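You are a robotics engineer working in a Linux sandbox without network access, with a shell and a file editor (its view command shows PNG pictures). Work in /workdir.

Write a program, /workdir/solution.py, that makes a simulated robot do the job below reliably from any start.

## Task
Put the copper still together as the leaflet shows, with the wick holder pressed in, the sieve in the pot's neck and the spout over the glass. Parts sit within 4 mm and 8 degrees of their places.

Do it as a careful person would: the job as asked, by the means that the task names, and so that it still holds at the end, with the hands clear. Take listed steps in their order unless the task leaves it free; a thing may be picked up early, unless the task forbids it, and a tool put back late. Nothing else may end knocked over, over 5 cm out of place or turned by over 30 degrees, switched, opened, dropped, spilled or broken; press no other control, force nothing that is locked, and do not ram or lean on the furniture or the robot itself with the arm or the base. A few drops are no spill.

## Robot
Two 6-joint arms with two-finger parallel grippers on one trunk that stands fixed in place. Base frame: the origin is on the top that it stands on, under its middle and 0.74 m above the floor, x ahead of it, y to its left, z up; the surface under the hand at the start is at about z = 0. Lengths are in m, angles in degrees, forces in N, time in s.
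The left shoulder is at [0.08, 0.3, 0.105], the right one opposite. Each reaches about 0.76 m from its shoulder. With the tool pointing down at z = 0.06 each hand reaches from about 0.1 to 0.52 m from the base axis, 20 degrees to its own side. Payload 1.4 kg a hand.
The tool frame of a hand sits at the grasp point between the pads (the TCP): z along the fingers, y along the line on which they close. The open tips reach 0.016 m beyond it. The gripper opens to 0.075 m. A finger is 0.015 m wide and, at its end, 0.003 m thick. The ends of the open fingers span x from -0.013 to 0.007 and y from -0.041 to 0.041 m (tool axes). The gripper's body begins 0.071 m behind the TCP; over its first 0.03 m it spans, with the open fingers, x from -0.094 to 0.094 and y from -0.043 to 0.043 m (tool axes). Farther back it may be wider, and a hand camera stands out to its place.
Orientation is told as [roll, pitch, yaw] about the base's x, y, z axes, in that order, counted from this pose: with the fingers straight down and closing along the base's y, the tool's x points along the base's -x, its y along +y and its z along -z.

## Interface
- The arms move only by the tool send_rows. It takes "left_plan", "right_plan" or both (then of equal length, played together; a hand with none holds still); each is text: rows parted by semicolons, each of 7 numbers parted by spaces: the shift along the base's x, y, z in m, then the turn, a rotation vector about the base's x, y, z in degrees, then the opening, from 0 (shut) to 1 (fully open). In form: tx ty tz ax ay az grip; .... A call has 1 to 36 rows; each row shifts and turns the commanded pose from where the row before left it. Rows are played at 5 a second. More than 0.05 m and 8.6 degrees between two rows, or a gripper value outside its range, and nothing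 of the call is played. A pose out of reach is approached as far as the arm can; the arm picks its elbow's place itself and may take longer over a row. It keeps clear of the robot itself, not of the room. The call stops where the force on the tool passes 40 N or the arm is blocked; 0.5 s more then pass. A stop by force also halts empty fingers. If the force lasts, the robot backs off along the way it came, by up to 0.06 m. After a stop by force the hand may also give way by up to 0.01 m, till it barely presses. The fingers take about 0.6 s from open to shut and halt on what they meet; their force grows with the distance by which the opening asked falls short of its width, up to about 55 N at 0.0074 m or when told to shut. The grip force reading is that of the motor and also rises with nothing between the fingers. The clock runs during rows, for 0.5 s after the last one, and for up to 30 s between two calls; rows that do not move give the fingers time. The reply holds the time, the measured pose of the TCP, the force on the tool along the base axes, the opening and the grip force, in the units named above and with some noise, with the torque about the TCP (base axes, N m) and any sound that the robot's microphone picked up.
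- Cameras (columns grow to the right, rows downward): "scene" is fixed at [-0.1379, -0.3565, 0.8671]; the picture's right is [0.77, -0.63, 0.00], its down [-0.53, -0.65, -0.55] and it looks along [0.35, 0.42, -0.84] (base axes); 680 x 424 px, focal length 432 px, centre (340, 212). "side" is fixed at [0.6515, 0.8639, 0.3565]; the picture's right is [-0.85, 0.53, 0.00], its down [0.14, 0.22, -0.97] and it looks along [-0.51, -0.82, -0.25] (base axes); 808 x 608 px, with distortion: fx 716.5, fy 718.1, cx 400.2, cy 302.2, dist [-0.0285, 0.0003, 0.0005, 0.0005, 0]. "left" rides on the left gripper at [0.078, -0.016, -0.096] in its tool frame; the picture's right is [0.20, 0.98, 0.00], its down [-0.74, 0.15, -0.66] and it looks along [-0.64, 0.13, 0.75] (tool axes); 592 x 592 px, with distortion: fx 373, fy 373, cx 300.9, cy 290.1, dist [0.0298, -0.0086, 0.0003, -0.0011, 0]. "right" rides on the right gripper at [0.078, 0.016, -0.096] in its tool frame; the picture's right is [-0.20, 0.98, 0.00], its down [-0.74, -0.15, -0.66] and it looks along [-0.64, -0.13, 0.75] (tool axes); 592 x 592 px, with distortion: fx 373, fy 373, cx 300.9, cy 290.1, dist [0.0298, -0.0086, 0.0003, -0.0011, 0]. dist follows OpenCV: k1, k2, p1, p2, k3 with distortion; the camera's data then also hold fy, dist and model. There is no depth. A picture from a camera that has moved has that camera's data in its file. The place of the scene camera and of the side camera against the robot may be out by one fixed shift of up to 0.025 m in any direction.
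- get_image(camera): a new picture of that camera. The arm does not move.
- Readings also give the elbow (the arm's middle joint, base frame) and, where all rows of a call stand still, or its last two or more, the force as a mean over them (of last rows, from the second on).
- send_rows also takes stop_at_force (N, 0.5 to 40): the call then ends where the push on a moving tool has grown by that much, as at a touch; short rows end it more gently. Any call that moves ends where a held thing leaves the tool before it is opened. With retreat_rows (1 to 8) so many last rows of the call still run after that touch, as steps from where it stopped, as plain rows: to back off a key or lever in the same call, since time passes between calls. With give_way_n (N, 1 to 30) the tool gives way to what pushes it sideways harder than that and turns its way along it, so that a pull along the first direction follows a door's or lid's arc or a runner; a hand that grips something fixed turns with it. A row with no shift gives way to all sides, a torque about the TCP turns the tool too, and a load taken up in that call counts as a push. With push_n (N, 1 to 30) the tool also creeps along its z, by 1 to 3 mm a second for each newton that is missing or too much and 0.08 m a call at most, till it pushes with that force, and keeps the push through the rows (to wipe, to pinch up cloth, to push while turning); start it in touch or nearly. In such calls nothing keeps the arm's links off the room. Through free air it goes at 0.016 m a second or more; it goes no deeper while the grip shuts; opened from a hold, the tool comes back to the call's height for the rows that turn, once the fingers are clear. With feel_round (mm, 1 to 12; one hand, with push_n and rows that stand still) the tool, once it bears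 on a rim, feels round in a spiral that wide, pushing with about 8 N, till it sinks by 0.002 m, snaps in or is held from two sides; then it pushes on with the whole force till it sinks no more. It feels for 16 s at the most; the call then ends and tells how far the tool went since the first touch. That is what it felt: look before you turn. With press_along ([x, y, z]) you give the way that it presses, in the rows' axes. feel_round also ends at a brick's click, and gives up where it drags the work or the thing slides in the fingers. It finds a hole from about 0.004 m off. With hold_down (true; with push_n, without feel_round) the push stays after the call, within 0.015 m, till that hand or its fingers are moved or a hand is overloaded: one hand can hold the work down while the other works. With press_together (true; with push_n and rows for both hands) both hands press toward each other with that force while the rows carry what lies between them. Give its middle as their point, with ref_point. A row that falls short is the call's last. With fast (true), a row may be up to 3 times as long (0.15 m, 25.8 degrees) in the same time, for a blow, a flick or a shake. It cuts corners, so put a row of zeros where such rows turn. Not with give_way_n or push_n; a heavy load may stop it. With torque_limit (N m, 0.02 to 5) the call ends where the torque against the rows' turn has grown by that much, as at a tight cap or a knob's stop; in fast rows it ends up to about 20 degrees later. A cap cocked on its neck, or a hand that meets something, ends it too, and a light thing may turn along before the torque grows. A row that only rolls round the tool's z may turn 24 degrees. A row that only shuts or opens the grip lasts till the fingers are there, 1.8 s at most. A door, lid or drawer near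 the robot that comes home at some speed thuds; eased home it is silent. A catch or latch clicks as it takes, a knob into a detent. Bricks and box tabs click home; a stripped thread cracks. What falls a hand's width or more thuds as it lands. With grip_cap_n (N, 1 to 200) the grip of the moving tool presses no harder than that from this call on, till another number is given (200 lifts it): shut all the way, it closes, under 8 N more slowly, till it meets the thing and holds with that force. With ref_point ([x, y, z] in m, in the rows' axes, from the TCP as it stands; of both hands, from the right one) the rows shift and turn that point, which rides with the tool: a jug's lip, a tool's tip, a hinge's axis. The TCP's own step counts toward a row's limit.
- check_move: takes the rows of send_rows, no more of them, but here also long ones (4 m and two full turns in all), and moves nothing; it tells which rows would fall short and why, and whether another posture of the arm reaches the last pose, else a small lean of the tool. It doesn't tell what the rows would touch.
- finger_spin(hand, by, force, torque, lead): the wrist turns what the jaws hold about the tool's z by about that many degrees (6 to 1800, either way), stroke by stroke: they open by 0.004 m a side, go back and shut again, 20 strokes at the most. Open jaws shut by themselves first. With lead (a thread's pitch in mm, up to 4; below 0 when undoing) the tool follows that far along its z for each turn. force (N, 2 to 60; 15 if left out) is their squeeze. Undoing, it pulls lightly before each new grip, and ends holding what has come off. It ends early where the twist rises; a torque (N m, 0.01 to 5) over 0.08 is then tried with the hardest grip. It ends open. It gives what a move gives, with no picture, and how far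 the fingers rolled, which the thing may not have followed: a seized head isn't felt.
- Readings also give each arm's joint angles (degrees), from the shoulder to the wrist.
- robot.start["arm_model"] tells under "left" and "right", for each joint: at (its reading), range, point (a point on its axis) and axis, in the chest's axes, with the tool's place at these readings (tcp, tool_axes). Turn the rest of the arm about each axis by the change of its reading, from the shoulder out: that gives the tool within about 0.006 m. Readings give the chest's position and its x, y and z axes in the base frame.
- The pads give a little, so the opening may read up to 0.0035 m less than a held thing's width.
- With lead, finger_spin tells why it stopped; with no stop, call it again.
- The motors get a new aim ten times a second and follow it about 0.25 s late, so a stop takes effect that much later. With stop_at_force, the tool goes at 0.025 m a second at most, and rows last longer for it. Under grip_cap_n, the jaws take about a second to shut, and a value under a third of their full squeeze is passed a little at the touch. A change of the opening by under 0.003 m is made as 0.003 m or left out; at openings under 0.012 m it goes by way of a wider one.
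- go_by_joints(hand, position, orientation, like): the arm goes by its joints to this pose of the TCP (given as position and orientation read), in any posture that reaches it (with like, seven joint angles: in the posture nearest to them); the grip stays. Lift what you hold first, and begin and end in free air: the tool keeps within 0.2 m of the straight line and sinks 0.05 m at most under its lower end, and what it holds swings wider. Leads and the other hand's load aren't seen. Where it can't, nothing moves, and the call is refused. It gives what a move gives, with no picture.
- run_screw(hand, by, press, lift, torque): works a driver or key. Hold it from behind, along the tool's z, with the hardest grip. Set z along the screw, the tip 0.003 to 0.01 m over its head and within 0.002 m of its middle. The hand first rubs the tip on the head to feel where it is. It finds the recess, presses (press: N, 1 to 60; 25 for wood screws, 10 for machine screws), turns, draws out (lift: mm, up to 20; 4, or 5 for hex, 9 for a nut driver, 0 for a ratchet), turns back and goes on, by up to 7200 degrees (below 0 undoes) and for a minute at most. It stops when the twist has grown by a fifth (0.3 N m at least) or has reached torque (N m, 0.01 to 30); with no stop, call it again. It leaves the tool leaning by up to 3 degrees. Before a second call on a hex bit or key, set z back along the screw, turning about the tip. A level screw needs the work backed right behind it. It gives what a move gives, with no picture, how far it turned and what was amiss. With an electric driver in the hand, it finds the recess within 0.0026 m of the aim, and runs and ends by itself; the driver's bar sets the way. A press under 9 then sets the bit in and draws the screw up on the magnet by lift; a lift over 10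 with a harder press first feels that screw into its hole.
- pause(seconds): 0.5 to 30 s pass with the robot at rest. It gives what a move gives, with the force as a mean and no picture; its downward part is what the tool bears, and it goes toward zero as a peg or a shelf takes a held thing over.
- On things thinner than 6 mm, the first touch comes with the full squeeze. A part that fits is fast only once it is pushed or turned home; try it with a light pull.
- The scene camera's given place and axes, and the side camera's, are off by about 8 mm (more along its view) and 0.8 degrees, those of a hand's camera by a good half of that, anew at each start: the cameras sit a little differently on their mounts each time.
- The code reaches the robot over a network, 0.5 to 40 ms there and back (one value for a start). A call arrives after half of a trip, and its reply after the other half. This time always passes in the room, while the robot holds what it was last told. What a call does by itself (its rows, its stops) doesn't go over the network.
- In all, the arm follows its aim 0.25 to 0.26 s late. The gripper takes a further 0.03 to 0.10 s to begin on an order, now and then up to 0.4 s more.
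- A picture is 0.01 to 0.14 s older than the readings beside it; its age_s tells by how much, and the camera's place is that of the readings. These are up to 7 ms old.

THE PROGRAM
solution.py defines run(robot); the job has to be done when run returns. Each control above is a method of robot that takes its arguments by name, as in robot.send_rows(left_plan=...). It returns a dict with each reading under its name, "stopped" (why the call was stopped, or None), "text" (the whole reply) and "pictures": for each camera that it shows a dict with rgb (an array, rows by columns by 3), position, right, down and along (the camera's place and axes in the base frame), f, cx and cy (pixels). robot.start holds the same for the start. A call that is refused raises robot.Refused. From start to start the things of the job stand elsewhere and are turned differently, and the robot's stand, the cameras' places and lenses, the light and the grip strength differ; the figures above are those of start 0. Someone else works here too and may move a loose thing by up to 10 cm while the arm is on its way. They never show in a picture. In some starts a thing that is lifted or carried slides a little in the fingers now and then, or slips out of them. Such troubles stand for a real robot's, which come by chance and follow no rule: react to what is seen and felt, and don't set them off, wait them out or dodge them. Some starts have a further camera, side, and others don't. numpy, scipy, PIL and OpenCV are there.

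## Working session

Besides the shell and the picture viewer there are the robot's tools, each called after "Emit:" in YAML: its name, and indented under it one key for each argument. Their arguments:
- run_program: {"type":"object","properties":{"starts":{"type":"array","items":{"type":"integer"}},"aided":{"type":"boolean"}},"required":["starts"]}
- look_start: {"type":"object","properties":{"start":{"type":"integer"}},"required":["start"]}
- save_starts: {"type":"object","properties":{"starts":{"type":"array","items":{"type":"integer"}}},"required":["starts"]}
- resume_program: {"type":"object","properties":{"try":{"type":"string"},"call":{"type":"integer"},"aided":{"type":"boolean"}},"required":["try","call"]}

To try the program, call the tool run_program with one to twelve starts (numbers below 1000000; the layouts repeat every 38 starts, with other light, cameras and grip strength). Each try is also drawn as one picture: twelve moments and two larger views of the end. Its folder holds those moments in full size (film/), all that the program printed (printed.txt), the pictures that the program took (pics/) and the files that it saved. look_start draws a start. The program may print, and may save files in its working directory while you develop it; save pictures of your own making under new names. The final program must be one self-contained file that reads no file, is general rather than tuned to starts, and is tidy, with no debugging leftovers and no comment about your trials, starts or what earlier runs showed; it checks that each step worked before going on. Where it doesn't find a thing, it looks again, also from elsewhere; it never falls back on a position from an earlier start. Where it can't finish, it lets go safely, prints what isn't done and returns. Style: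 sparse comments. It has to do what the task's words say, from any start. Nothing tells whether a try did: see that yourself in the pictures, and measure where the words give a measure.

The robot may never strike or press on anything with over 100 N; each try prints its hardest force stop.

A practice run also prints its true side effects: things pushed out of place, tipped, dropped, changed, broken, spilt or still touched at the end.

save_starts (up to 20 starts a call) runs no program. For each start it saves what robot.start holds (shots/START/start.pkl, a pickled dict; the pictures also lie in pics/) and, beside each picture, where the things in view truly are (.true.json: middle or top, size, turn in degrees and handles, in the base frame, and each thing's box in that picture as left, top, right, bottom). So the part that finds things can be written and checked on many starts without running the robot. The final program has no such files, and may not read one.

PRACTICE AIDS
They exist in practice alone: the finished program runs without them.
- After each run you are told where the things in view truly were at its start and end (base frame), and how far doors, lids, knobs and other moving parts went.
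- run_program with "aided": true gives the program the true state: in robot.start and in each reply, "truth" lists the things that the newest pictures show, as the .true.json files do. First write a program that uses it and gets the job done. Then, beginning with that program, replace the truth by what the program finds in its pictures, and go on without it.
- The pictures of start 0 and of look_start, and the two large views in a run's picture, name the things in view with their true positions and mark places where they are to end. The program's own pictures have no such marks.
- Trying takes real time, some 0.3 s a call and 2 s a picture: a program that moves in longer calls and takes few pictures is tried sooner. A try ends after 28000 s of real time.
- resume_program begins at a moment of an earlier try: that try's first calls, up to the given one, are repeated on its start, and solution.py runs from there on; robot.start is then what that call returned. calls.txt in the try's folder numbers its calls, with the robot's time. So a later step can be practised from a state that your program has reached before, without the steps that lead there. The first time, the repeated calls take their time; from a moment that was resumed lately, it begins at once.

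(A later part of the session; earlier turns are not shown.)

Emit:
run_program:
  starts: [1036,1037,1038,1039,1040,1041,1042,1043,1044,1045,1046,1047]

```text
start 1036: the program ran to its end; ended at 718 s after 494 calls; force stops 0; side effects: none; picture: runs/060_start1036/film.png
truly, at the start (base frame, m): spirit burner middle [0.203, 0.22, 0.015], turned 8.0 degrees; iron trivet middle [0.117, 0.438, 0.034], turned -135.0 degrees; copper pot middle [0.462, 0.258, 0.045], turned 1.0 degrees; herb sieve middle [0.442, 0.475, 0.019], turned 33.0 degrees; copper column middle [0.427, 0.557, 0.029], turned 83.0 degrees; copper onion dome middle [0.35, 0.643, 0.037], turned 72.0 degrees; small glass middle [0.185, 0.02, 0.02], turned 101.0 degrees; copper cooling pail middle [0.451, 0.082, 0.045], turned 5.0 degrees; copper coil middle [0.326, -0.205, 0.025], turned 126.0 degrees; swan neck pipe middle [0.47, -0.135, 0.077], turned -90.0 degrees; round thermometer middle [0.596, -0.105, 0.016], turned -174.0 degrees; wick holder middle [0.412, 0.005, 0.011], turned 152.0 degrees; leaflet middle [0.634, 0.147, 0.133], turned -91.0 degrees
truly, at the end (base frame, m): spirit burner middle [0.33, 0.225, 0.035], turned -155.0 degrees; iron trivet middle [0.33, 0.224, 0.054], turned 30.0 degrees; copper pot middle [0.329, 0.224, 0.125], turned -15.0 degrees; herb sieve middle [0.328, 0.223, 0.169], turned 2.0 degrees; copper column middle [0.329, 0.223, 0.187], turned 96.0 degrees; copper onion dome middle [0.329, 0.224, 0.24], turned 28.0 degrees; small glass middle [0.331, 0.029, 0.04], turned -7.0 degrees; copper cooling pail middle [0.33, 0.081, 0.115], turned -88.0 degrees; copper coil middle [0.33, 0.094, 0.135], turned 134.0 degrees;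 swan neck pipe middle [0.329, 0.159, 0.251], turned -89.0 degrees; round thermometer middle [0.329, 0.224, 0.316], turned 109.0 degrees
the still is put together

start 1037: the program ran to its end; ended at 631 s after 412 calls; force stops 0; side effects: none; picture: runs/060_start1037/film.png
truly, at the start (base frame, m): spirit burner middle [0.455, -0.206, 0.015], turned 30.0 degrees; iron trivet middle [0.126, -0.097, 0.034], turned 109.0 degrees; copper pot middle [0.501, 0.18, 0.045], turned 38.0 degrees; herb sieve middle [0.14, 0.223, 0.019], turned -72.0 degrees; copper column middle [0.428, -0.104, 0.029], turned 77.0 degrees; copper onion dome middle [0.376, 0.294, 0.037], turned 95.0 degrees; small glass middle [0.475, 0.028, 0.02], turned 90.0 degrees; copper cooling pail middle [0.345, -0.575, 0.045], turned -116.0 degrees; copper coil middle [0.354, -0.498, 0.024], turned -56.0 degrees; swan neck pipe middle [0.47, -0.435, 0.077], turned -90.0 degrees; round thermometer middle [0.154, -0.195, 0.016], turned -104.0 degrees; wick holder middle [0.229, -0.301, 0.011], turned -54.0 degrees; leaflet middle [0.641, -0.178, 0.133], turned -89.0 degrees
truly, at the end (base frame, m): spirit burner middle [0.331, -0.075, 0.035], turned 59.0 degrees; iron trivet middle [0.329, -0.075, 0.054], turned 30.0 degrees; copper pot middle [0.33, -0.076, 0.125], turned -9.0 degrees; herb sieve middle [0.329, -0.076, 0.169], turned -162.0 degrees; copper column middle [0.33, -0.075, 0.187], turned 16.0 degrees; copper onion dome middle [0.33, -0.075, 0.24], turned 90.0 degrees; small glass middle [0.33, -0.27, 0.04], turned 75.0 degrees; copper cooling pail middle [0.329, -0.218, 0.115], turned -91.0 degrees; copper coil middle [0.329, -0.205, 0.135],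 turned -31.0 degrees; swan neck pipe middle [0.33, -0.139, 0.251], turned -91.0 degrees; round thermometer middle [0.33, -0.074, 0.316], turned -163.0 degrees; wick holder middle [0.331, -0.075, 0.055], turned 165.0 degrees
the still is put together

start 1038: the program ran to its end; ended at 278 s after 202 calls; force stops 0; side effects: none; picture: runs/060_start1038/film.png
truly, at the start (base frame, m): spirit burner middle [0.197, -0.01, 0.015], turned -177.0 degrees; iron trivet middle [0.467, 0.034, 0.034], turned 169.0 degrees; copper pot middle [0.5, 0.312, 0.045], turned 146.0 degrees; herb sieve middle [0.225, 0.22, 0.019], turned 134.0 degrees; copper column middle [0.348, 0.31, 0.029], turned 78.0 degrees; copper onion dome middle [0.477, 0.162, 0.037], turned -30.0 degrees; small glass middle [0.148, -0.24, 0.02], turned -111.0 degrees; copper cooling pail middle [0.377, -0.443, 0.045], turned 74.0 degrees; copper coil middle [0.211, -0.467, 0.024], turned -95.0 degrees; swan neck pipe middle [0.47, -0.335, 0.077], turned -90.0 degrees; round thermometer middle [0.332, -0.222, 0.015], turned 88.0 degrees; wick holder middle [0.179, -0.307, 0.011], turned 140.0 degrees; leaflet middle [0.649, -0.05, 0.133], turned -90.0 degrees
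truly, at the end (base frame, m): spirit burner middle [0.33, 0.026, 0.035], turned -11.0 degrees; iron trivet middle [0.329, 0.025, 0.054], turned 150.0 degrees; copper pot middle [0.596, 0.372, 0.043], turned 123.0 degrees; herb sieve middle [0.225, 0.22, 0.019], turned 134.0 degrees; copper column middle [0.348, 0.31, 0.029], turned 78.0 degrees; copper onion dome middle [0.477, 0.162, 0.037], turned -30.0 degrees; small glass middle [0.148, -0.24, 0.02], turned -111.0 degrees; copper cooling pail middle [0.377, -0.443, 0.045], turned 74.0 degrees; copper coil middle [0.211, -0.467, 0.024], turned -95.0 degrees; swan neck pipe middle [0.47, -0.335, 0.077], turned -90.0 degrees; round thermometer middle [0.332, -0.222, 0.015], turned 88.0 degrees; wick holder middle [0.33, 0.026, 0.055], turned -150.0 degrees
the pot has slipped out of the hand
no way to bring the pot to its place
no way to bring the pot to its place
no way to bring the pot to its place
no way to bring the pot to its place
no way to bring the pot to its place
no way to bring the pot to its place
no way to bring the pot to its place
no way to bring the pot to its place
no way to bring the pot to its place
no way to bring the pot to its place
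no way to bring the pot to its place
no way to bring the pot to its place
no way to bring the pot to its place
no way to bring the pot to its place
no way to bring the pot to its place
no way to bring the pot to its place
no way to bring the pot to its place
no way to bring the pot to its place
no way to bring the pot to its place
no way to bring the pot to its place
no way to bring the pot to its place
no way to bring the pot to its place
no way to bring the pot to its place
no way to bring the pot to its place
gave up on the pot
not in place: pot, sieve, column, dome, glass, pail, coil, pipe, thermometer

start 1039: the program ran to its end; ended at 627 s after 418 calls; force stops 0; side effects: none; picture: runs/060_start1039/film.png
truly, at the start (base frame, m): spirit burner middle [0.492, 0.457, 0.015], turned -169.0 degrees; iron trivet middle [0.183, 0.71, 0.034], turned -61.0 degrees; copper pot middle [0.123, 0.518, 0.045], turned 25.0 degrees; herb sieve middle [0.272, 0.441, 0.019], turned -80.0 degrees; copper column middle [0.479, 0.351, 0.029], turned 60.0 degrees; copper onion dome middle [0.474, 0.674, 0.037], turned -4.0 degrees; small glass middle [0.489, 0.143, 0.02], turned 83.0 degrees; copper cooling pail middle [0.173, 0.194, 0.045], turned -67.0 degrees; copper coil middle [0.588, -0.059, 0.024], turned -30.0 degrees; swan neck pipe middle [0.47, -0.035, 0.077], turned -90.0 degrees; round thermometer middle [0.205, -0.215, 0.016], turned -174.0 degrees; wick holder middle [0.369, -0.064, 0.011], turned -59.0 degrees; leaflet middle [0.649, 0.25, 0.133], turned -90.0 degrees; oak stave middle [0.375, -0.693, 0.048], turned -180.0 degrees; oak stave middle [0.285, -0.693, 0.048], turned -180.0 degrees
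truly, at the end (base frame, m): spirit burner middle [0.331, 0.325, 0.035], turned 177.0 degrees; iron trivet middle [0.33, 0.325, 0.054], turned -90.0 degrees; copper pot middle [0.329, 0.325, 0.125], turned -63.0 degrees; herb sieve middle [0.33, 0.325, 0.169], turned -83.0 degrees; copper column middle [0.329, 0.325, 0.187], turned 17.0 degrees; copper onion dome middle [0.329, 0.325, 0.24], turned -17.0 degrees; small glass middle [0.329, 0.129, 0.04], turned -112.0 degrees; copper cooling pail middle [0.33, 0.181, 0.115], turned -88.0 degrees; copper coil middle [0.33, 0.195, 0.135], turned 129.0 degrees; swan neck pipe middle [0.329, 0.261, 0.251], turned -90.0 degrees; round thermometer middle [0.328, 0.326, 0.316], turned -87.0 degrees; wick holder middle [0.331, 0.325, 0.055], turned 112.0 degrees
the still is put together

start 1040: the program ran to its end; ended at 668 s after 444 calls; force stops 0; side effects: none; picture: runs/060_start1040/film.png
truly, at the start (base frame, m): spirit burner middle [0.203, 0.114, 0.015], turned 50.0 degrees; iron trivet middle [0.475, 0.086, 0.034], turned 79.0 degrees; copper pot middle [0.481, 0.325, 0.045], turned -55.0 degrees; herb sieve middle [0.079, 0.168, 0.019], turned 131.0 degrees; copper column middle [0.49, -0.146, 0.029], turned -67.0 degrees; copper onion dome middle [0.22, 0.356, 0.037], turned 120.0 degrees; small glass middle [0.215, -0.15, 0.02], turned 65.0 degrees; copper cooling pail middle [0.133, -0.508, 0.045], turned -91.0 degrees; copper coil middle [0.142, -0.023, 0.024], turned -51.0 degrees; swan neck pipe middle [0.47, -0.335, 0.077], turned -90.0 degrees; round thermometer middle [0.538, -0.28, 0.016], turned 66.0 degrees; wick holder middle [0.378, -0.437, 0.011], turned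 -102.0 degrees; leaflet middle [0.651, -0.026, 0.133], turned -90.0 degrees
truly, at the end (base frame, m): spirit burner middle [0.33, 0.024, 0.035], turned 35.0 degrees; iron trivet middle [0.33, 0.024, 0.054], turned 30.0 degrees; copper pot middle [0.329, 0.024, 0.125], turned -104.0 degrees; herb sieve middle [0.329, 0.024, 0.169], turned -170.0 degrees; copper column middle [0.329, 0.024, 0.187], turned 28.0 degrees; copper onion dome middle [0.329, 0.024, 0.24], turned 13.0 degrees; small glass middle [0.331, -0.171, 0.04], turned 155.0 degrees; copper cooling pail middle [0.331, -0.118, 0.115], turned -88.0 degrees; copper coil middle [0.331, -0.105, 0.135], turned -151.0 degrees; swan neck pipe middle [0.33, -0.04, 0.251], turned -89.0 degrees; round thermometer middle [0.329, 0.025, 0.316], turned 66.0 degrees; wick holder middle [0.33, 0.024, 0.055], turned 156.0 degrees
the wick lies elsewhere
the wick lies elsewhere
the right arm was stopped: out of reach
the right arm was stopped: out of reach
the right arm was stopped: out of reach
the right arm was stopped: out of reach
the left arm was stopped: out of reach
the still is put together

start 1041: the program ran to its end; ended at 625 s after 432 calls; force stops 0; side effects: none; picture: runs/060_start1041/film.png
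truly, at the start (base frame, m): spirit burner middle [0.111, 0.11, 0.015], turned 110.0 degrees; iron trivet middle [0.288, 0.248, 0.034], turned 122.0 degrees; copper pot middle [0.569, 0.196, 0.045], turned -20.0 degrees; herb sieve middle [0.21, 0.012, 0.019], turned -124.0 degrees; copper column middle [0.332, 0.131, 0.029], turned 37.0 degrees; copper onion dome middle [0.442, 0.379, 0.037], turned 118.0 degrees; small glass middle [0.382, -0.32, 0.02], turned 108.0 degrees; copper cooling pail middle [0.457, -0.133, 0.045], turned -168.0 degrees; copper coil middle [0.114, -0.095, 0.024], turned -6.0 degrees; swan neck pipe middle [0.47, -0.385, 0.077], turned -90.0 degrees; round thermometer middle [0.168, -0.402, 0.016], turned -91.0 degrees; wick holder middle [0.449, -0.495, 0.011], turned 36.0 degrees; leaflet middle [0.642, -0.148, 0.133], turned -91.0 degrees
truly, at the end (base frame, m): spirit burner middle [0.331, -0.025, 0.035], turned 96.0 degrees; iron trivet middle [0.33, -0.026, 0.054], turned 150.0 degrees; copper pot middle [0.329, -0.026, 0.125], turned -70.0 degrees; herb sieve middle [0.329, -0.026, 0.169], turned 162.0 degrees; copper column middle [0.329, -0.026, 0.187], turned -7.0 degrees; copper onion dome middle [0.329, -0.026, 0.24], turned 78.0 degrees; small glass middle [0.33, -0.22, 0.04], turned 108.0 degrees; copper cooling pail middle [0.331, -0.169, 0.115], turned -90.0 degrees; copper coil middle [0.331, -0.156, 0.135], turned -81.0 degrees; swan neck pipe middle [0.33, -0.091, 0.251], turned -89.0 degrees; round thermometer middle [0.329, -0.025, 0.316], turned -91.0 degrees; wick holder middle [0.331, -0.025, 0.055], turned -132.0 degrees
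the sieve has slipped out of the hand
the coil has slipped out of the hand
the coil has slipped out of the hand
the right arm was stopped: out of reach
the still is put together

start 1042: the program ran to its end; ended at 576 s after 400 calls; force stops 0; side effects: none; picture: runs/060_start1042/film.png
truly, at the start (base frame, m): spirit burner middle [0.474, 0.317, 0.015], turned -19.0 degrees; iron trivet middle [0.463, -0.004, 0.034], turned -126.0 degrees; copper pot middle [0.195, 0.291, 0.045], turned 175.0 degrees; herb sieve middle [0.519, 0.241, 0.019], turned 0.0 degrees; copper column middle [0.429, 0.156, 0.029], turned -174.0 degrees; copper onion dome middle [0.33, 0.189, 0.037], turned -114.0 degrees; small glass middle [0.142, -0.397, 0.02], turned 107.0 degrees; copper cooling pail middle [0.345, -0.426, 0.045], turned -63.0 degrees; copper coil middle [0.504, -0.294, 0.024], turned -129.0 degrees; swan neck pipe middle [0.47, -0.435, 0.077], turned -90.0 degrees; round thermometer middle [0.153, -0.236, 0.016], turned -172.0 degrees; wick holder middle [0.201, -0.193, 0.011], turned -75.0 degrees
truly, at the end (base frame, m): spirit burner middle [0.331, -0.075, 0.035], turned -95.0 degrees; iron trivet middle [0.329, -0.075, 0.054], turned -90.0 degrees; copper pot middle [0.329, -0.074, 0.125], turned 114.0 degrees; herb sieve middle [0.329, -0.075, 0.169], turned -45.0 degrees; copper column middle [0.329, -0.075, 0.187], turned -138.0 degrees; copper onion dome middle [0.329, -0.075, 0.24], turned -103.0 degrees; small glass middle [0.329, -0.27, 0.04], turned 121.0 degrees; copper cooling pail middle [0.33, -0.218, 0.115], turned -90.0 degrees; copper coil middle [0.33, -0.205, 0.135], turned 167.0 degrees; swan neck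 pipe middle [0.329, -0.14, 0.251], turned -89.0 degrees; round thermometer middle [0.329, -0.074, 0.316], turned -23.0 degrees; wick holder middle [0.331, -0.075, 0.055], turned -165.0 degrees; leaflet middle [0.649, -0.15, 0.133], turned -90.0 degrees
the burner lies elsewhere
the burner lies elsewhere
the still is put together

start 1043: the program ran to its end; ended at 786 s after 523 calls; force stops 0; side effects: none; picture: runs/060_start1043/film.png
truly, at the start (base frame, m): spirit burner middle [0.216, 0.063, 0.015], turned 59.0 degrees; iron trivet middle [0.457, 0.037, 0.034], turned 9.0 degrees; copper pot middle [0.109, 0.081, 0.045], turned 92.0 degrees; herb sieve middle [0.317, 0.026, 0.019], turned -158.0 degrees; copper column middle [0.471, -0.144, 0.029], turned 169.0 degrees; copper onion dome middle [0.238, 0.326, 0.037], turned 145.0 degrees; small glass middle [0.155, -0.238, 0.02], turned 145.0 degrees; copper cooling pail middle [0.194, -0.092, 0.045], turned 85.0 degrees; copper coil middle [0.358, -0.442, 0.024], turned 77.0 degrees; swan neck pipe middle [0.47, -0.435, 0.077], turned -90.0 degrees; round thermometer middle [0.372, -0.539, 0.016], turned 56.0 degrees; wick holder middle [0.516, -0.422, 0.011], turned -106.0 degrees
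truly, at the end (base frame, m): iron trivet middle [0.33, -0.075, 0.054], turned 30.0 degrees; copper pot middle [0.33, -0.075, 0.125], turned 94.0 degrees; herb sieve middle [0.329, -0.075, 0.169], turned -99.0 degrees; copper column middle [0.33, -0.075, 0.187], turned 124.0 degrees; copper onion dome middle [0.33, -0.075, 0.24], turned 131.0 degrees; small glass middle [0.329, -0.271, 0.04], turned 55.0 degrees; copper cooling pail middle [0.33, -0.219, 0.115], turned -90.0 degrees; copper coil middle [0.33, -0.205, 0.135], turned 91.0 degrees; swan neck pipe middle [0.33, -0.14, 0.251], turned -90.0 degrees; round thermometer middle [0.33, -0.074, 0.316], turned 177.0 degrees; wick holder middle [0.33, -0.076, 0.055], turned 119.0 degrees
the still is put together

start 1044: the program ran to its end; ended at 807 s after 545 calls; force stops 4, the hardest at 64 N; side effects: none; picture: runs/060_start1044/film.png
truly, at the start (base frame, m): spirit burner middle [0.337, 0.293, 0.015], turned 80.0 degrees; iron trivet middle [0.178, 0.442, 0.034], turned -99.0 degrees; copper pot middle [0.447, 0.163, 0.045], turned -148.0 degrees; herb sieve middle [0.444, 0.007, 0.019], turned -168.0 degrees; copper column middle [0.256, 0.221, 0.029], turned -161.0 degrees; copper onion dome middle [0.313, 0.539, 0.037], turned 108.0 degrees; small glass middle [0.218, 0.072, 0.02], turned 58.0 degrees; copper cooling pail middle [0.065, -0.149, 0.045], turned -80.0 degrees; copper coil middle [0.203, -0.355, 0.024], turned -94.0 degrees; swan neck pipe middle [0.47, -0.235, 0.077], turned -90.0 degrees; round thermometer middle [0.512, -0.057, 0.016], turned 159.0 degrees; wick holder middle [0.309, -0.242, 0.014], turned -8.0 degrees; leaflet middle [0.649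, 0.05, 0.133], turned -90.0 degrees
truly, at the end (base frame, m): spirit burner middle [0.33, 0.125, 0.035], turned 19.0 degrees; iron trivet middle [0.33, 0.125, 0.054], turned 150.0 degrees; copper pot middle [0.329, 0.125, 0.125], turned -162.0 degrees; herb sieve middle [0.33, 0.124, 0.169], turned -118.0 degrees; copper column middle [0.329, 0.125, 0.187], turned -157.0 degrees; copper onion dome middle [0.33, 0.125, 0.24], turned 51.0 degrees; small glass middle [0.33, -0.07, 0.04], turned 108.0 degrees; copper cooling pail middle [0.331, -0.018, 0.115], turned -90.0 degrees; copper coil middle [0.331, -0.005, 0.135], turned -164.0 degrees; swan neck pipe middle [0.33, 0.06, 0.251], turned -89.0 degrees; round thermometer middle [0.33, 0.125, 0.316], turned 97.0 degrees; wick holder middle [0.33, 0.125, 0.055], turned 175.0 degrees
the still is put together

start 1045: the program ran to its end; ended at 566 s after 403 calls; force stops 0; side effects: none; picture: runs/060_start1045/film.png
truly, at the start (base frame, m): spirit burner middle [0.459, 0.435, 0.015], turned 75.0 degrees; iron trivet middle [0.429, 0.596, 0.034], turned -24.0 degrees; copper pot middle [0.58, 0.501, 0.045], turned 177.0 degrees; herb sieve middle [0.431, 0.295, 0.019], turned -171.0 degrees; copper column middle [0.482, 0.219, 0.029], turned -90.0 degrees; copper onion dome middle [0.207, 0.388, 0.037], turned 158.0 degrees; small glass middle [0.389, -0.098, 0.02], turned -159.0 degrees; copper cooling pail middle [0.159, -0.126, 0.045], turned 174.0 degrees; copper coil middle [0.202, 0.004, 0.024], turned -78.0 degrees; swan neck pipe middle [0.47, -0.135, 0.077], turned -90.0 degrees; round thermometer middle [0.226, -0.208, 0.016], turned -34.0 degrees; wick holder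 middle [0.212, 0.065, 0.011], turned -22.0 degrees; leaflet middle [0.649, 0.15, 0.133], turned -90.0 degrees
truly, at the end (base frame, m): spirit burner middle [0.33, 0.224, 0.035], turned -136.0 degrees; iron trivet middle [0.33, 0.225, 0.054], turned -90.0 degrees; copper pot middle [0.329, 0.225, 0.125], turned 131.0 degrees; herb sieve middle [0.329, 0.224, 0.169], turned -141.0 degrees; copper column middle [0.329, 0.224, 0.187], turned -34.0 degrees; copper onion dome middle [0.329, 0.225, 0.24], turned 160.0 degrees; small glass middle [0.33, 0.03, 0.04], turned -142.0 degrees; copper cooling pail middle [0.331, 0.082, 0.115], turned -87.0 degrees; copper coil middle [0.33, 0.095, 0.135], turned 136.0 degrees; swan neck pipe middle [0.329, 0.16, 0.251], turned -90.0 degrees; round thermometer middle [0.329, 0.225, 0.316], turned -21.0 degrees; wick holder middle [0.33, 0.224, 0.055], turned 106.0 degrees
the still is put together

start 1046: the program ran to its end; ended at 729 s after 465 calls; force stops 0; side effects: none; picture: runs/060_start1046/film.png
truly, at the start (base frame, m): spirit burner middle [0.19, 0.015, 0.015], turned -37.0 degrees; iron trivet middle [0.275, 0.434, 0.034], turned -170.0 degrees; copper pot middle [0.443, 0.285, 0.045], turned -35.0 degrees; herb sieve middle [0.475, 0.132, 0.019], turned -172.0 degrees; copper column middle [0.489, 0.444, 0.029], turned 37.0 degrees; copper onion dome middle [0.401, 0.43, 0.037], turned -90.0 degrees; small glass middle [0.21, 0.106, 0.02], turned -104.0 degrees; copper cooling pail middle [0.4, -0.312, 0.045], turned 94.0 degrees; copper coil middle [0.334, -0.298, 0.024], turned -9.0 degrees; swan neck pipe middle [0.47, -0.185, 0.077], turned -90.0 degrees; round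 thermometer middle [0.556, -0.156, 0.016], turned 126.0 degrees; wick holder middle [0.316, -0.338, 0.011], turned -44.0 degrees; leaflet middle [0.633, 0.105, 0.133], turned -93.0 degrees
truly, at the end (base frame, m): spirit burner middle [0.33, 0.174, 0.035], turned 69.0 degrees; iron trivet middle [0.33, 0.175, 0.054], turned 150.0 degrees; copper pot middle [0.33, 0.174, 0.125], turned -50.0 degrees; herb sieve middle [0.33, 0.175, 0.169], turned -142.0 degrees; copper column middle [0.33, 0.174, 0.187], turned -26.0 degrees; copper onion dome middle [0.33, 0.174, 0.24], turned -148.0 degrees; small glass middle [0.331, -0.02, 0.04], turned -89.0 degrees; copper cooling pail middle [0.331, 0.031, 0.115], turned -87.0 degrees; copper coil middle [0.331, 0.044, 0.135], turned -55.0 degrees; swan neck pipe middle [0.33, 0.11, 0.251], turned -89.0 degrees; round thermometer middle [0.33, 0.175, 0.316], turned 29.0 degrees; wick holder middle [0.33, 0.174, 0.055], turned 115.0 degrees
the still is put together

start 1047: the program ran to its end; ended at 696 s after 439 calls; force stops 0; side effects: none; picture: runs/060_start1047/film.png
truly, at the start (base frame, m): spirit burner middle [0.302, 0.368, 0.015], turned -149.0 degrees; iron trivet middle [0.143, 0.562, 0.034], turned -89.0 degrees; copper pot middle [0.485, 0.478, 0.045], turned 97.0 degrees; herb sieve middle [0.461, 0.257, 0.019], turned 43.0 degrees; copper column middle [0.296, 0.467, 0.029], turned -82.0 degrees; copper onion dome middle [0.44, 0.373, 0.037], turned -177.0 degrees; small glass middle [0.077, -0.13, 0.02], turned 119.0 degrees; copper cooling pail middle [0.448, 0.124, 0.045], turned -52.0 degrees; copper coil middle [0.437, -0.308, 0.024], turned 106.0 degrees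; swan neck pipe middle [0.47, -0.135, 0.077], turned -90.0 degrees; round thermometer middle [0.319, -0.094, 0.016], turned -153.0 degrees; wick holder middle [0.497, -0.03, 0.011], turned -90.0 degrees; leaflet middle [0.626, 0.161, 0.133], turned -88.0 degrees
truly, at the end (base frame, m): spirit burner middle [0.33, 0.224, 0.035], turned 1.0 degrees; iron trivet middle [0.33, 0.225, 0.054], turned 150.0 degrees; copper pot middle [0.329, 0.225, 0.125], turned 49.0 degrees; herb sieve middle [0.328, 0.225, 0.169], turned 104.0 degrees; copper column middle [0.329, 0.225, 0.187], turned -102.0 degrees; copper onion dome middle [0.329, 0.226, 0.24], turned -177.0 degrees; small glass middle [0.331, 0.029, 0.04], turned 63.0 degrees; copper cooling pail middle [0.331, 0.082, 0.115], turned -87.0 degrees; copper coil middle [0.33, 0.095, 0.135], turned -178.0 degrees; swan neck pipe middle [0.329, 0.161, 0.251], turned -89.0 degrees; round thermometer middle [0.329, 0.226, 0.316], turned -168.0 degrees; leaflet middle [0.626, 0.161, 0.133], turned -88.0 degrees
the wick lies elsewhere
the still is put together
```

View /workdir/runs/060_start1038/film.png

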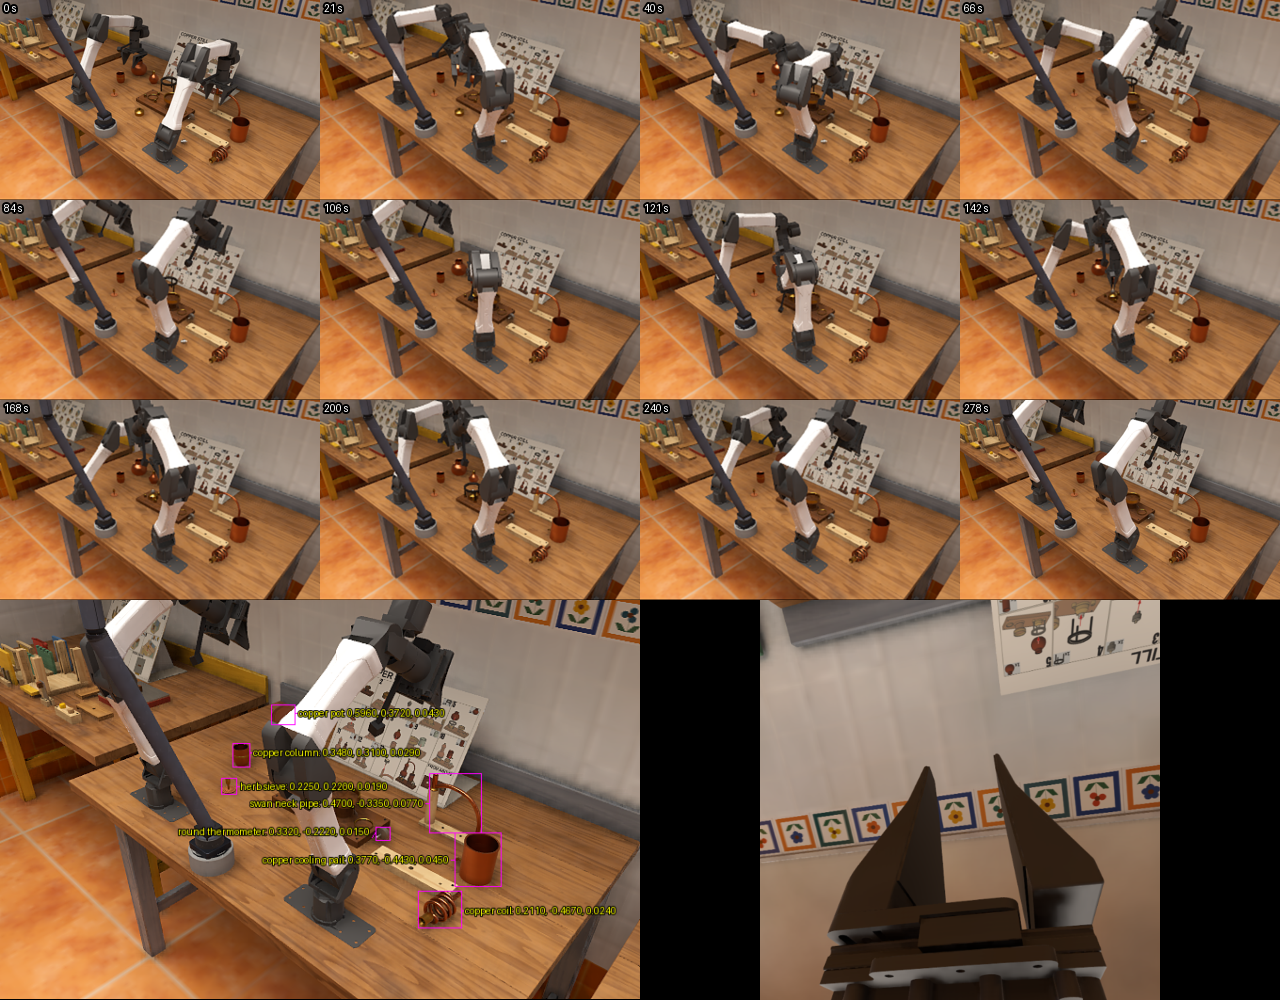

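```bash
cd /workdir; ls; cat build.py; grep -n -i "force\|stop" runs/060_start1044/calls.txt | head -20; tail -50 runs/060_start1038/calls.txt | cut -c1-120; ls runs/060_start1038/pics | tail -30
```

```text
build.py
data
dev
keep
pics
runs
shots
solution.py
src
start0
tmp
"""Concatenates src/*.py and the net's weights into one file."""
import glob,re,sys,os,pickle,zlib,base64,numpy as np
def weights():
    W=pickle.load(open('/workdir/data/w.pkl','rb')); head=[]; body=[]
    for w in W:
        sc=(np.maximum(w[:-1].std(0)/(8*(3 if w.size<6000 else 1)),abs(w[:-1]).max(0)/127)+1e-12).astype('<f4')
        head+=[sc.tobytes(),w[-1].astype('<f4').tobytes()]; body.append(np.rint(w[:-1]/sc).astype('i1').tobytes())
    c=zlib.compressobj(9,strategy=zlib.Z_HUFFMAN_ONLY); t=base64.b64encode(c.compress(b''.join(head+body))+c.flush()).decode()
    return "# ---------------------------------------------------------------- the net's weights\n\nWEIGHTS = '''\n"+'\n'.join(t[i:i+128] for i in range(0,len(t),128))+"\n'''"
def source():
    out=[re.sub(r'^from [a-z]_\w+ import \*\n+','',open(f).read()).rstrip('\n') for f in sorted(glob.glob('/workdir/src/[a-z]_*.py'))]
    return '\n\n\n'.join(out+[weights()])+'\n'
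if __name__=='__main__':
    if len(sys.argv)>1: open(sys.argv[1],'w').write(source())
    else: open('/workdir/dev/still.py','w').write(source().replace('min(0.1, 0.5 / reach)','min(0.1, 0.5 / reach) * LABEL_TRUST')+'LABEL_TRUST = 1.0\n')
153 219.4 s get_image
154 223.0 s send_rows
155 223.1 s get_image
156 225.1 s send_rows
157 225.1 s get_image
158 227.1 s send_rows
159 227.1 s get_image
160 230.4 s send_rows
161 230.5 s get_image
162 232.2 s send_rows
163 232.2 s get_image
164 234.6 s send_rows
165 234.6 s get_image
166 239.6 s send_rows
167 239.7 s get_image
168 241.2 s send_rows
169 241.2 s get_image
170 243.6 s send_rows
171 243.7 s get_image
172 245.5 s send_rows
173 245.5 s get_image
174 248.3 s send_rows
175 248.3 s get_image
176 250.0 s send_rows
177 250.1 s get_image
178 251.6 s send_rows
179 251.6 s get_image
180 254.5 s send_rows
181 254.6 s get_image
182 256.7 s send_rows
183 256.8 s get_image
184 259.0 s send_rows
185 259.0 s get_image
186 260.5 s send_rows
187 260.5 s get_image
188 262.5 s send_rows
189 262.5 s get_image
190 264.6 s send_rows
191 264.7 s get_image
192 266.4 s send_rows
193 266.5 s get_image
194 268.4 s send_rows
195 268.5 s get_image
196 270.2 s send_rows
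197 270.2 s get_image
198 272.0 s send_rows
199 272.1 s get_image
200 274.2 s send_rows
201 274.3 s get_image
202 277.9 s send_rows
202_left.json
202_left.png
204_left.json
204_left.png
206_left.json
206_left.png
208_left.json
208_left.png
211_left.json
211_left.png
213_left.json
213_left.png
215_left.json
215_left.png
217_left.json
217_left.png
219_left.json
219_left.png
221_left.json
221_left.png
223_left.json
223_left.png
226_left.json
226_left.png
228_left.json
228_left.png
230_left.json
230_left.png
232_left.json
232_left.png
```

```bash
cd /workdir; wc -l src/*.py; ls dev
```

```text
   157 src/a_kin.py
   218 src/b_geom.py
    94 src/c_models.py
   404 src/d_world.py
   142 src/e_motion.py
    68 src/f_net.py
   558 src/g_sight.py
   394 src/h_plan.py
   495 src/i_job.py
  2530 total
__pycache__
again.py
ba.py
cal.py
collect.py
data.py
dbg.py
drops.py
dry.py
e.py
e1.py
e2.py
e3.py
e41.py
e42.py
e43.py
e44.py
e45.py
e46.py
e47.py
e48.py
e49.py
e50.py
e51.py
ed.py
errfit.py
ev.py
ev2.py
evf.py
evv.py
ex.py
exp1.py
exp2.py
geom.py
hog.py
ins.py
jlabel.py
keep.py
keep2.py
keep3.py
kicks.py
kin.py
klabel.py
label.py
layouts.pkl
log.txt
lost.py
mont.py
params.json
pmodel.py
probe.py
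probe2.py
ps.py
pv.py
q1.py
q2.py
q3.py
q4.py
q5.py
re2.py
refine.py
replay.py
rv.py
sfm.py
shw.py
sl.py
slips.py
sm.py
still.py
still_old.py
t1.py
t10.py
t11.py
t12.py
t13.py
t14.py
t15.py
t16.py
t17.py
t18.py
t19.py
t2.py
t20.py
t21.py
t3.py
t4.py
t5.py
t6.py
t7.py
t8.py
t9.py
tfall.py
tip.py
tpick.py
tplan.py
tq.py
train.py
truth.py
wrap.py
```

```bash
cd /workdir; ls runs/060_start1038/pics/*.png | wc -l; ls runs/060_start1038/pics/*.png | tail -50 | xargs -n1 basename | tr '\n' ' '; head -5 runs/060_start1044/calls.txt; grep -v "send_rows$\|get_image$" runs/060_start1044/calls.txt | head -20
```

```text
73
068_right.png 071_right.png 076_right.png 080_right.png 082_right.png 088_right.png 090_right.png 093_left.png 102_right.png 107_right.png 110_left.png 113_left.png 130_left.png 132_left.png 135_left.png 139_left.png 144_left.png 146_left.png 148_left.png 158_left.png 162_left.png 165_left.png 167_left.png 170_left.png 175_left.png 180_left.png 182_left.png 184_left.png 187_left.png 189_left.png 191_left.png 193_left.png 196_left.png 198_left.png 200_left.png 202_left.png 204_left.png 206_left.png 208_left.png 211_left.png 213_left.png 215_left.png 217_left.png 219_left.png 221_left.png 223_left.png 226_left.png 228_left.png 230_left.png 232_left.png 1 2.4 s send_rows
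2 4.7 s send_rows
3 7.9 s send_rows
4 7.9 s get_image
5 10.8 s send_rows
```

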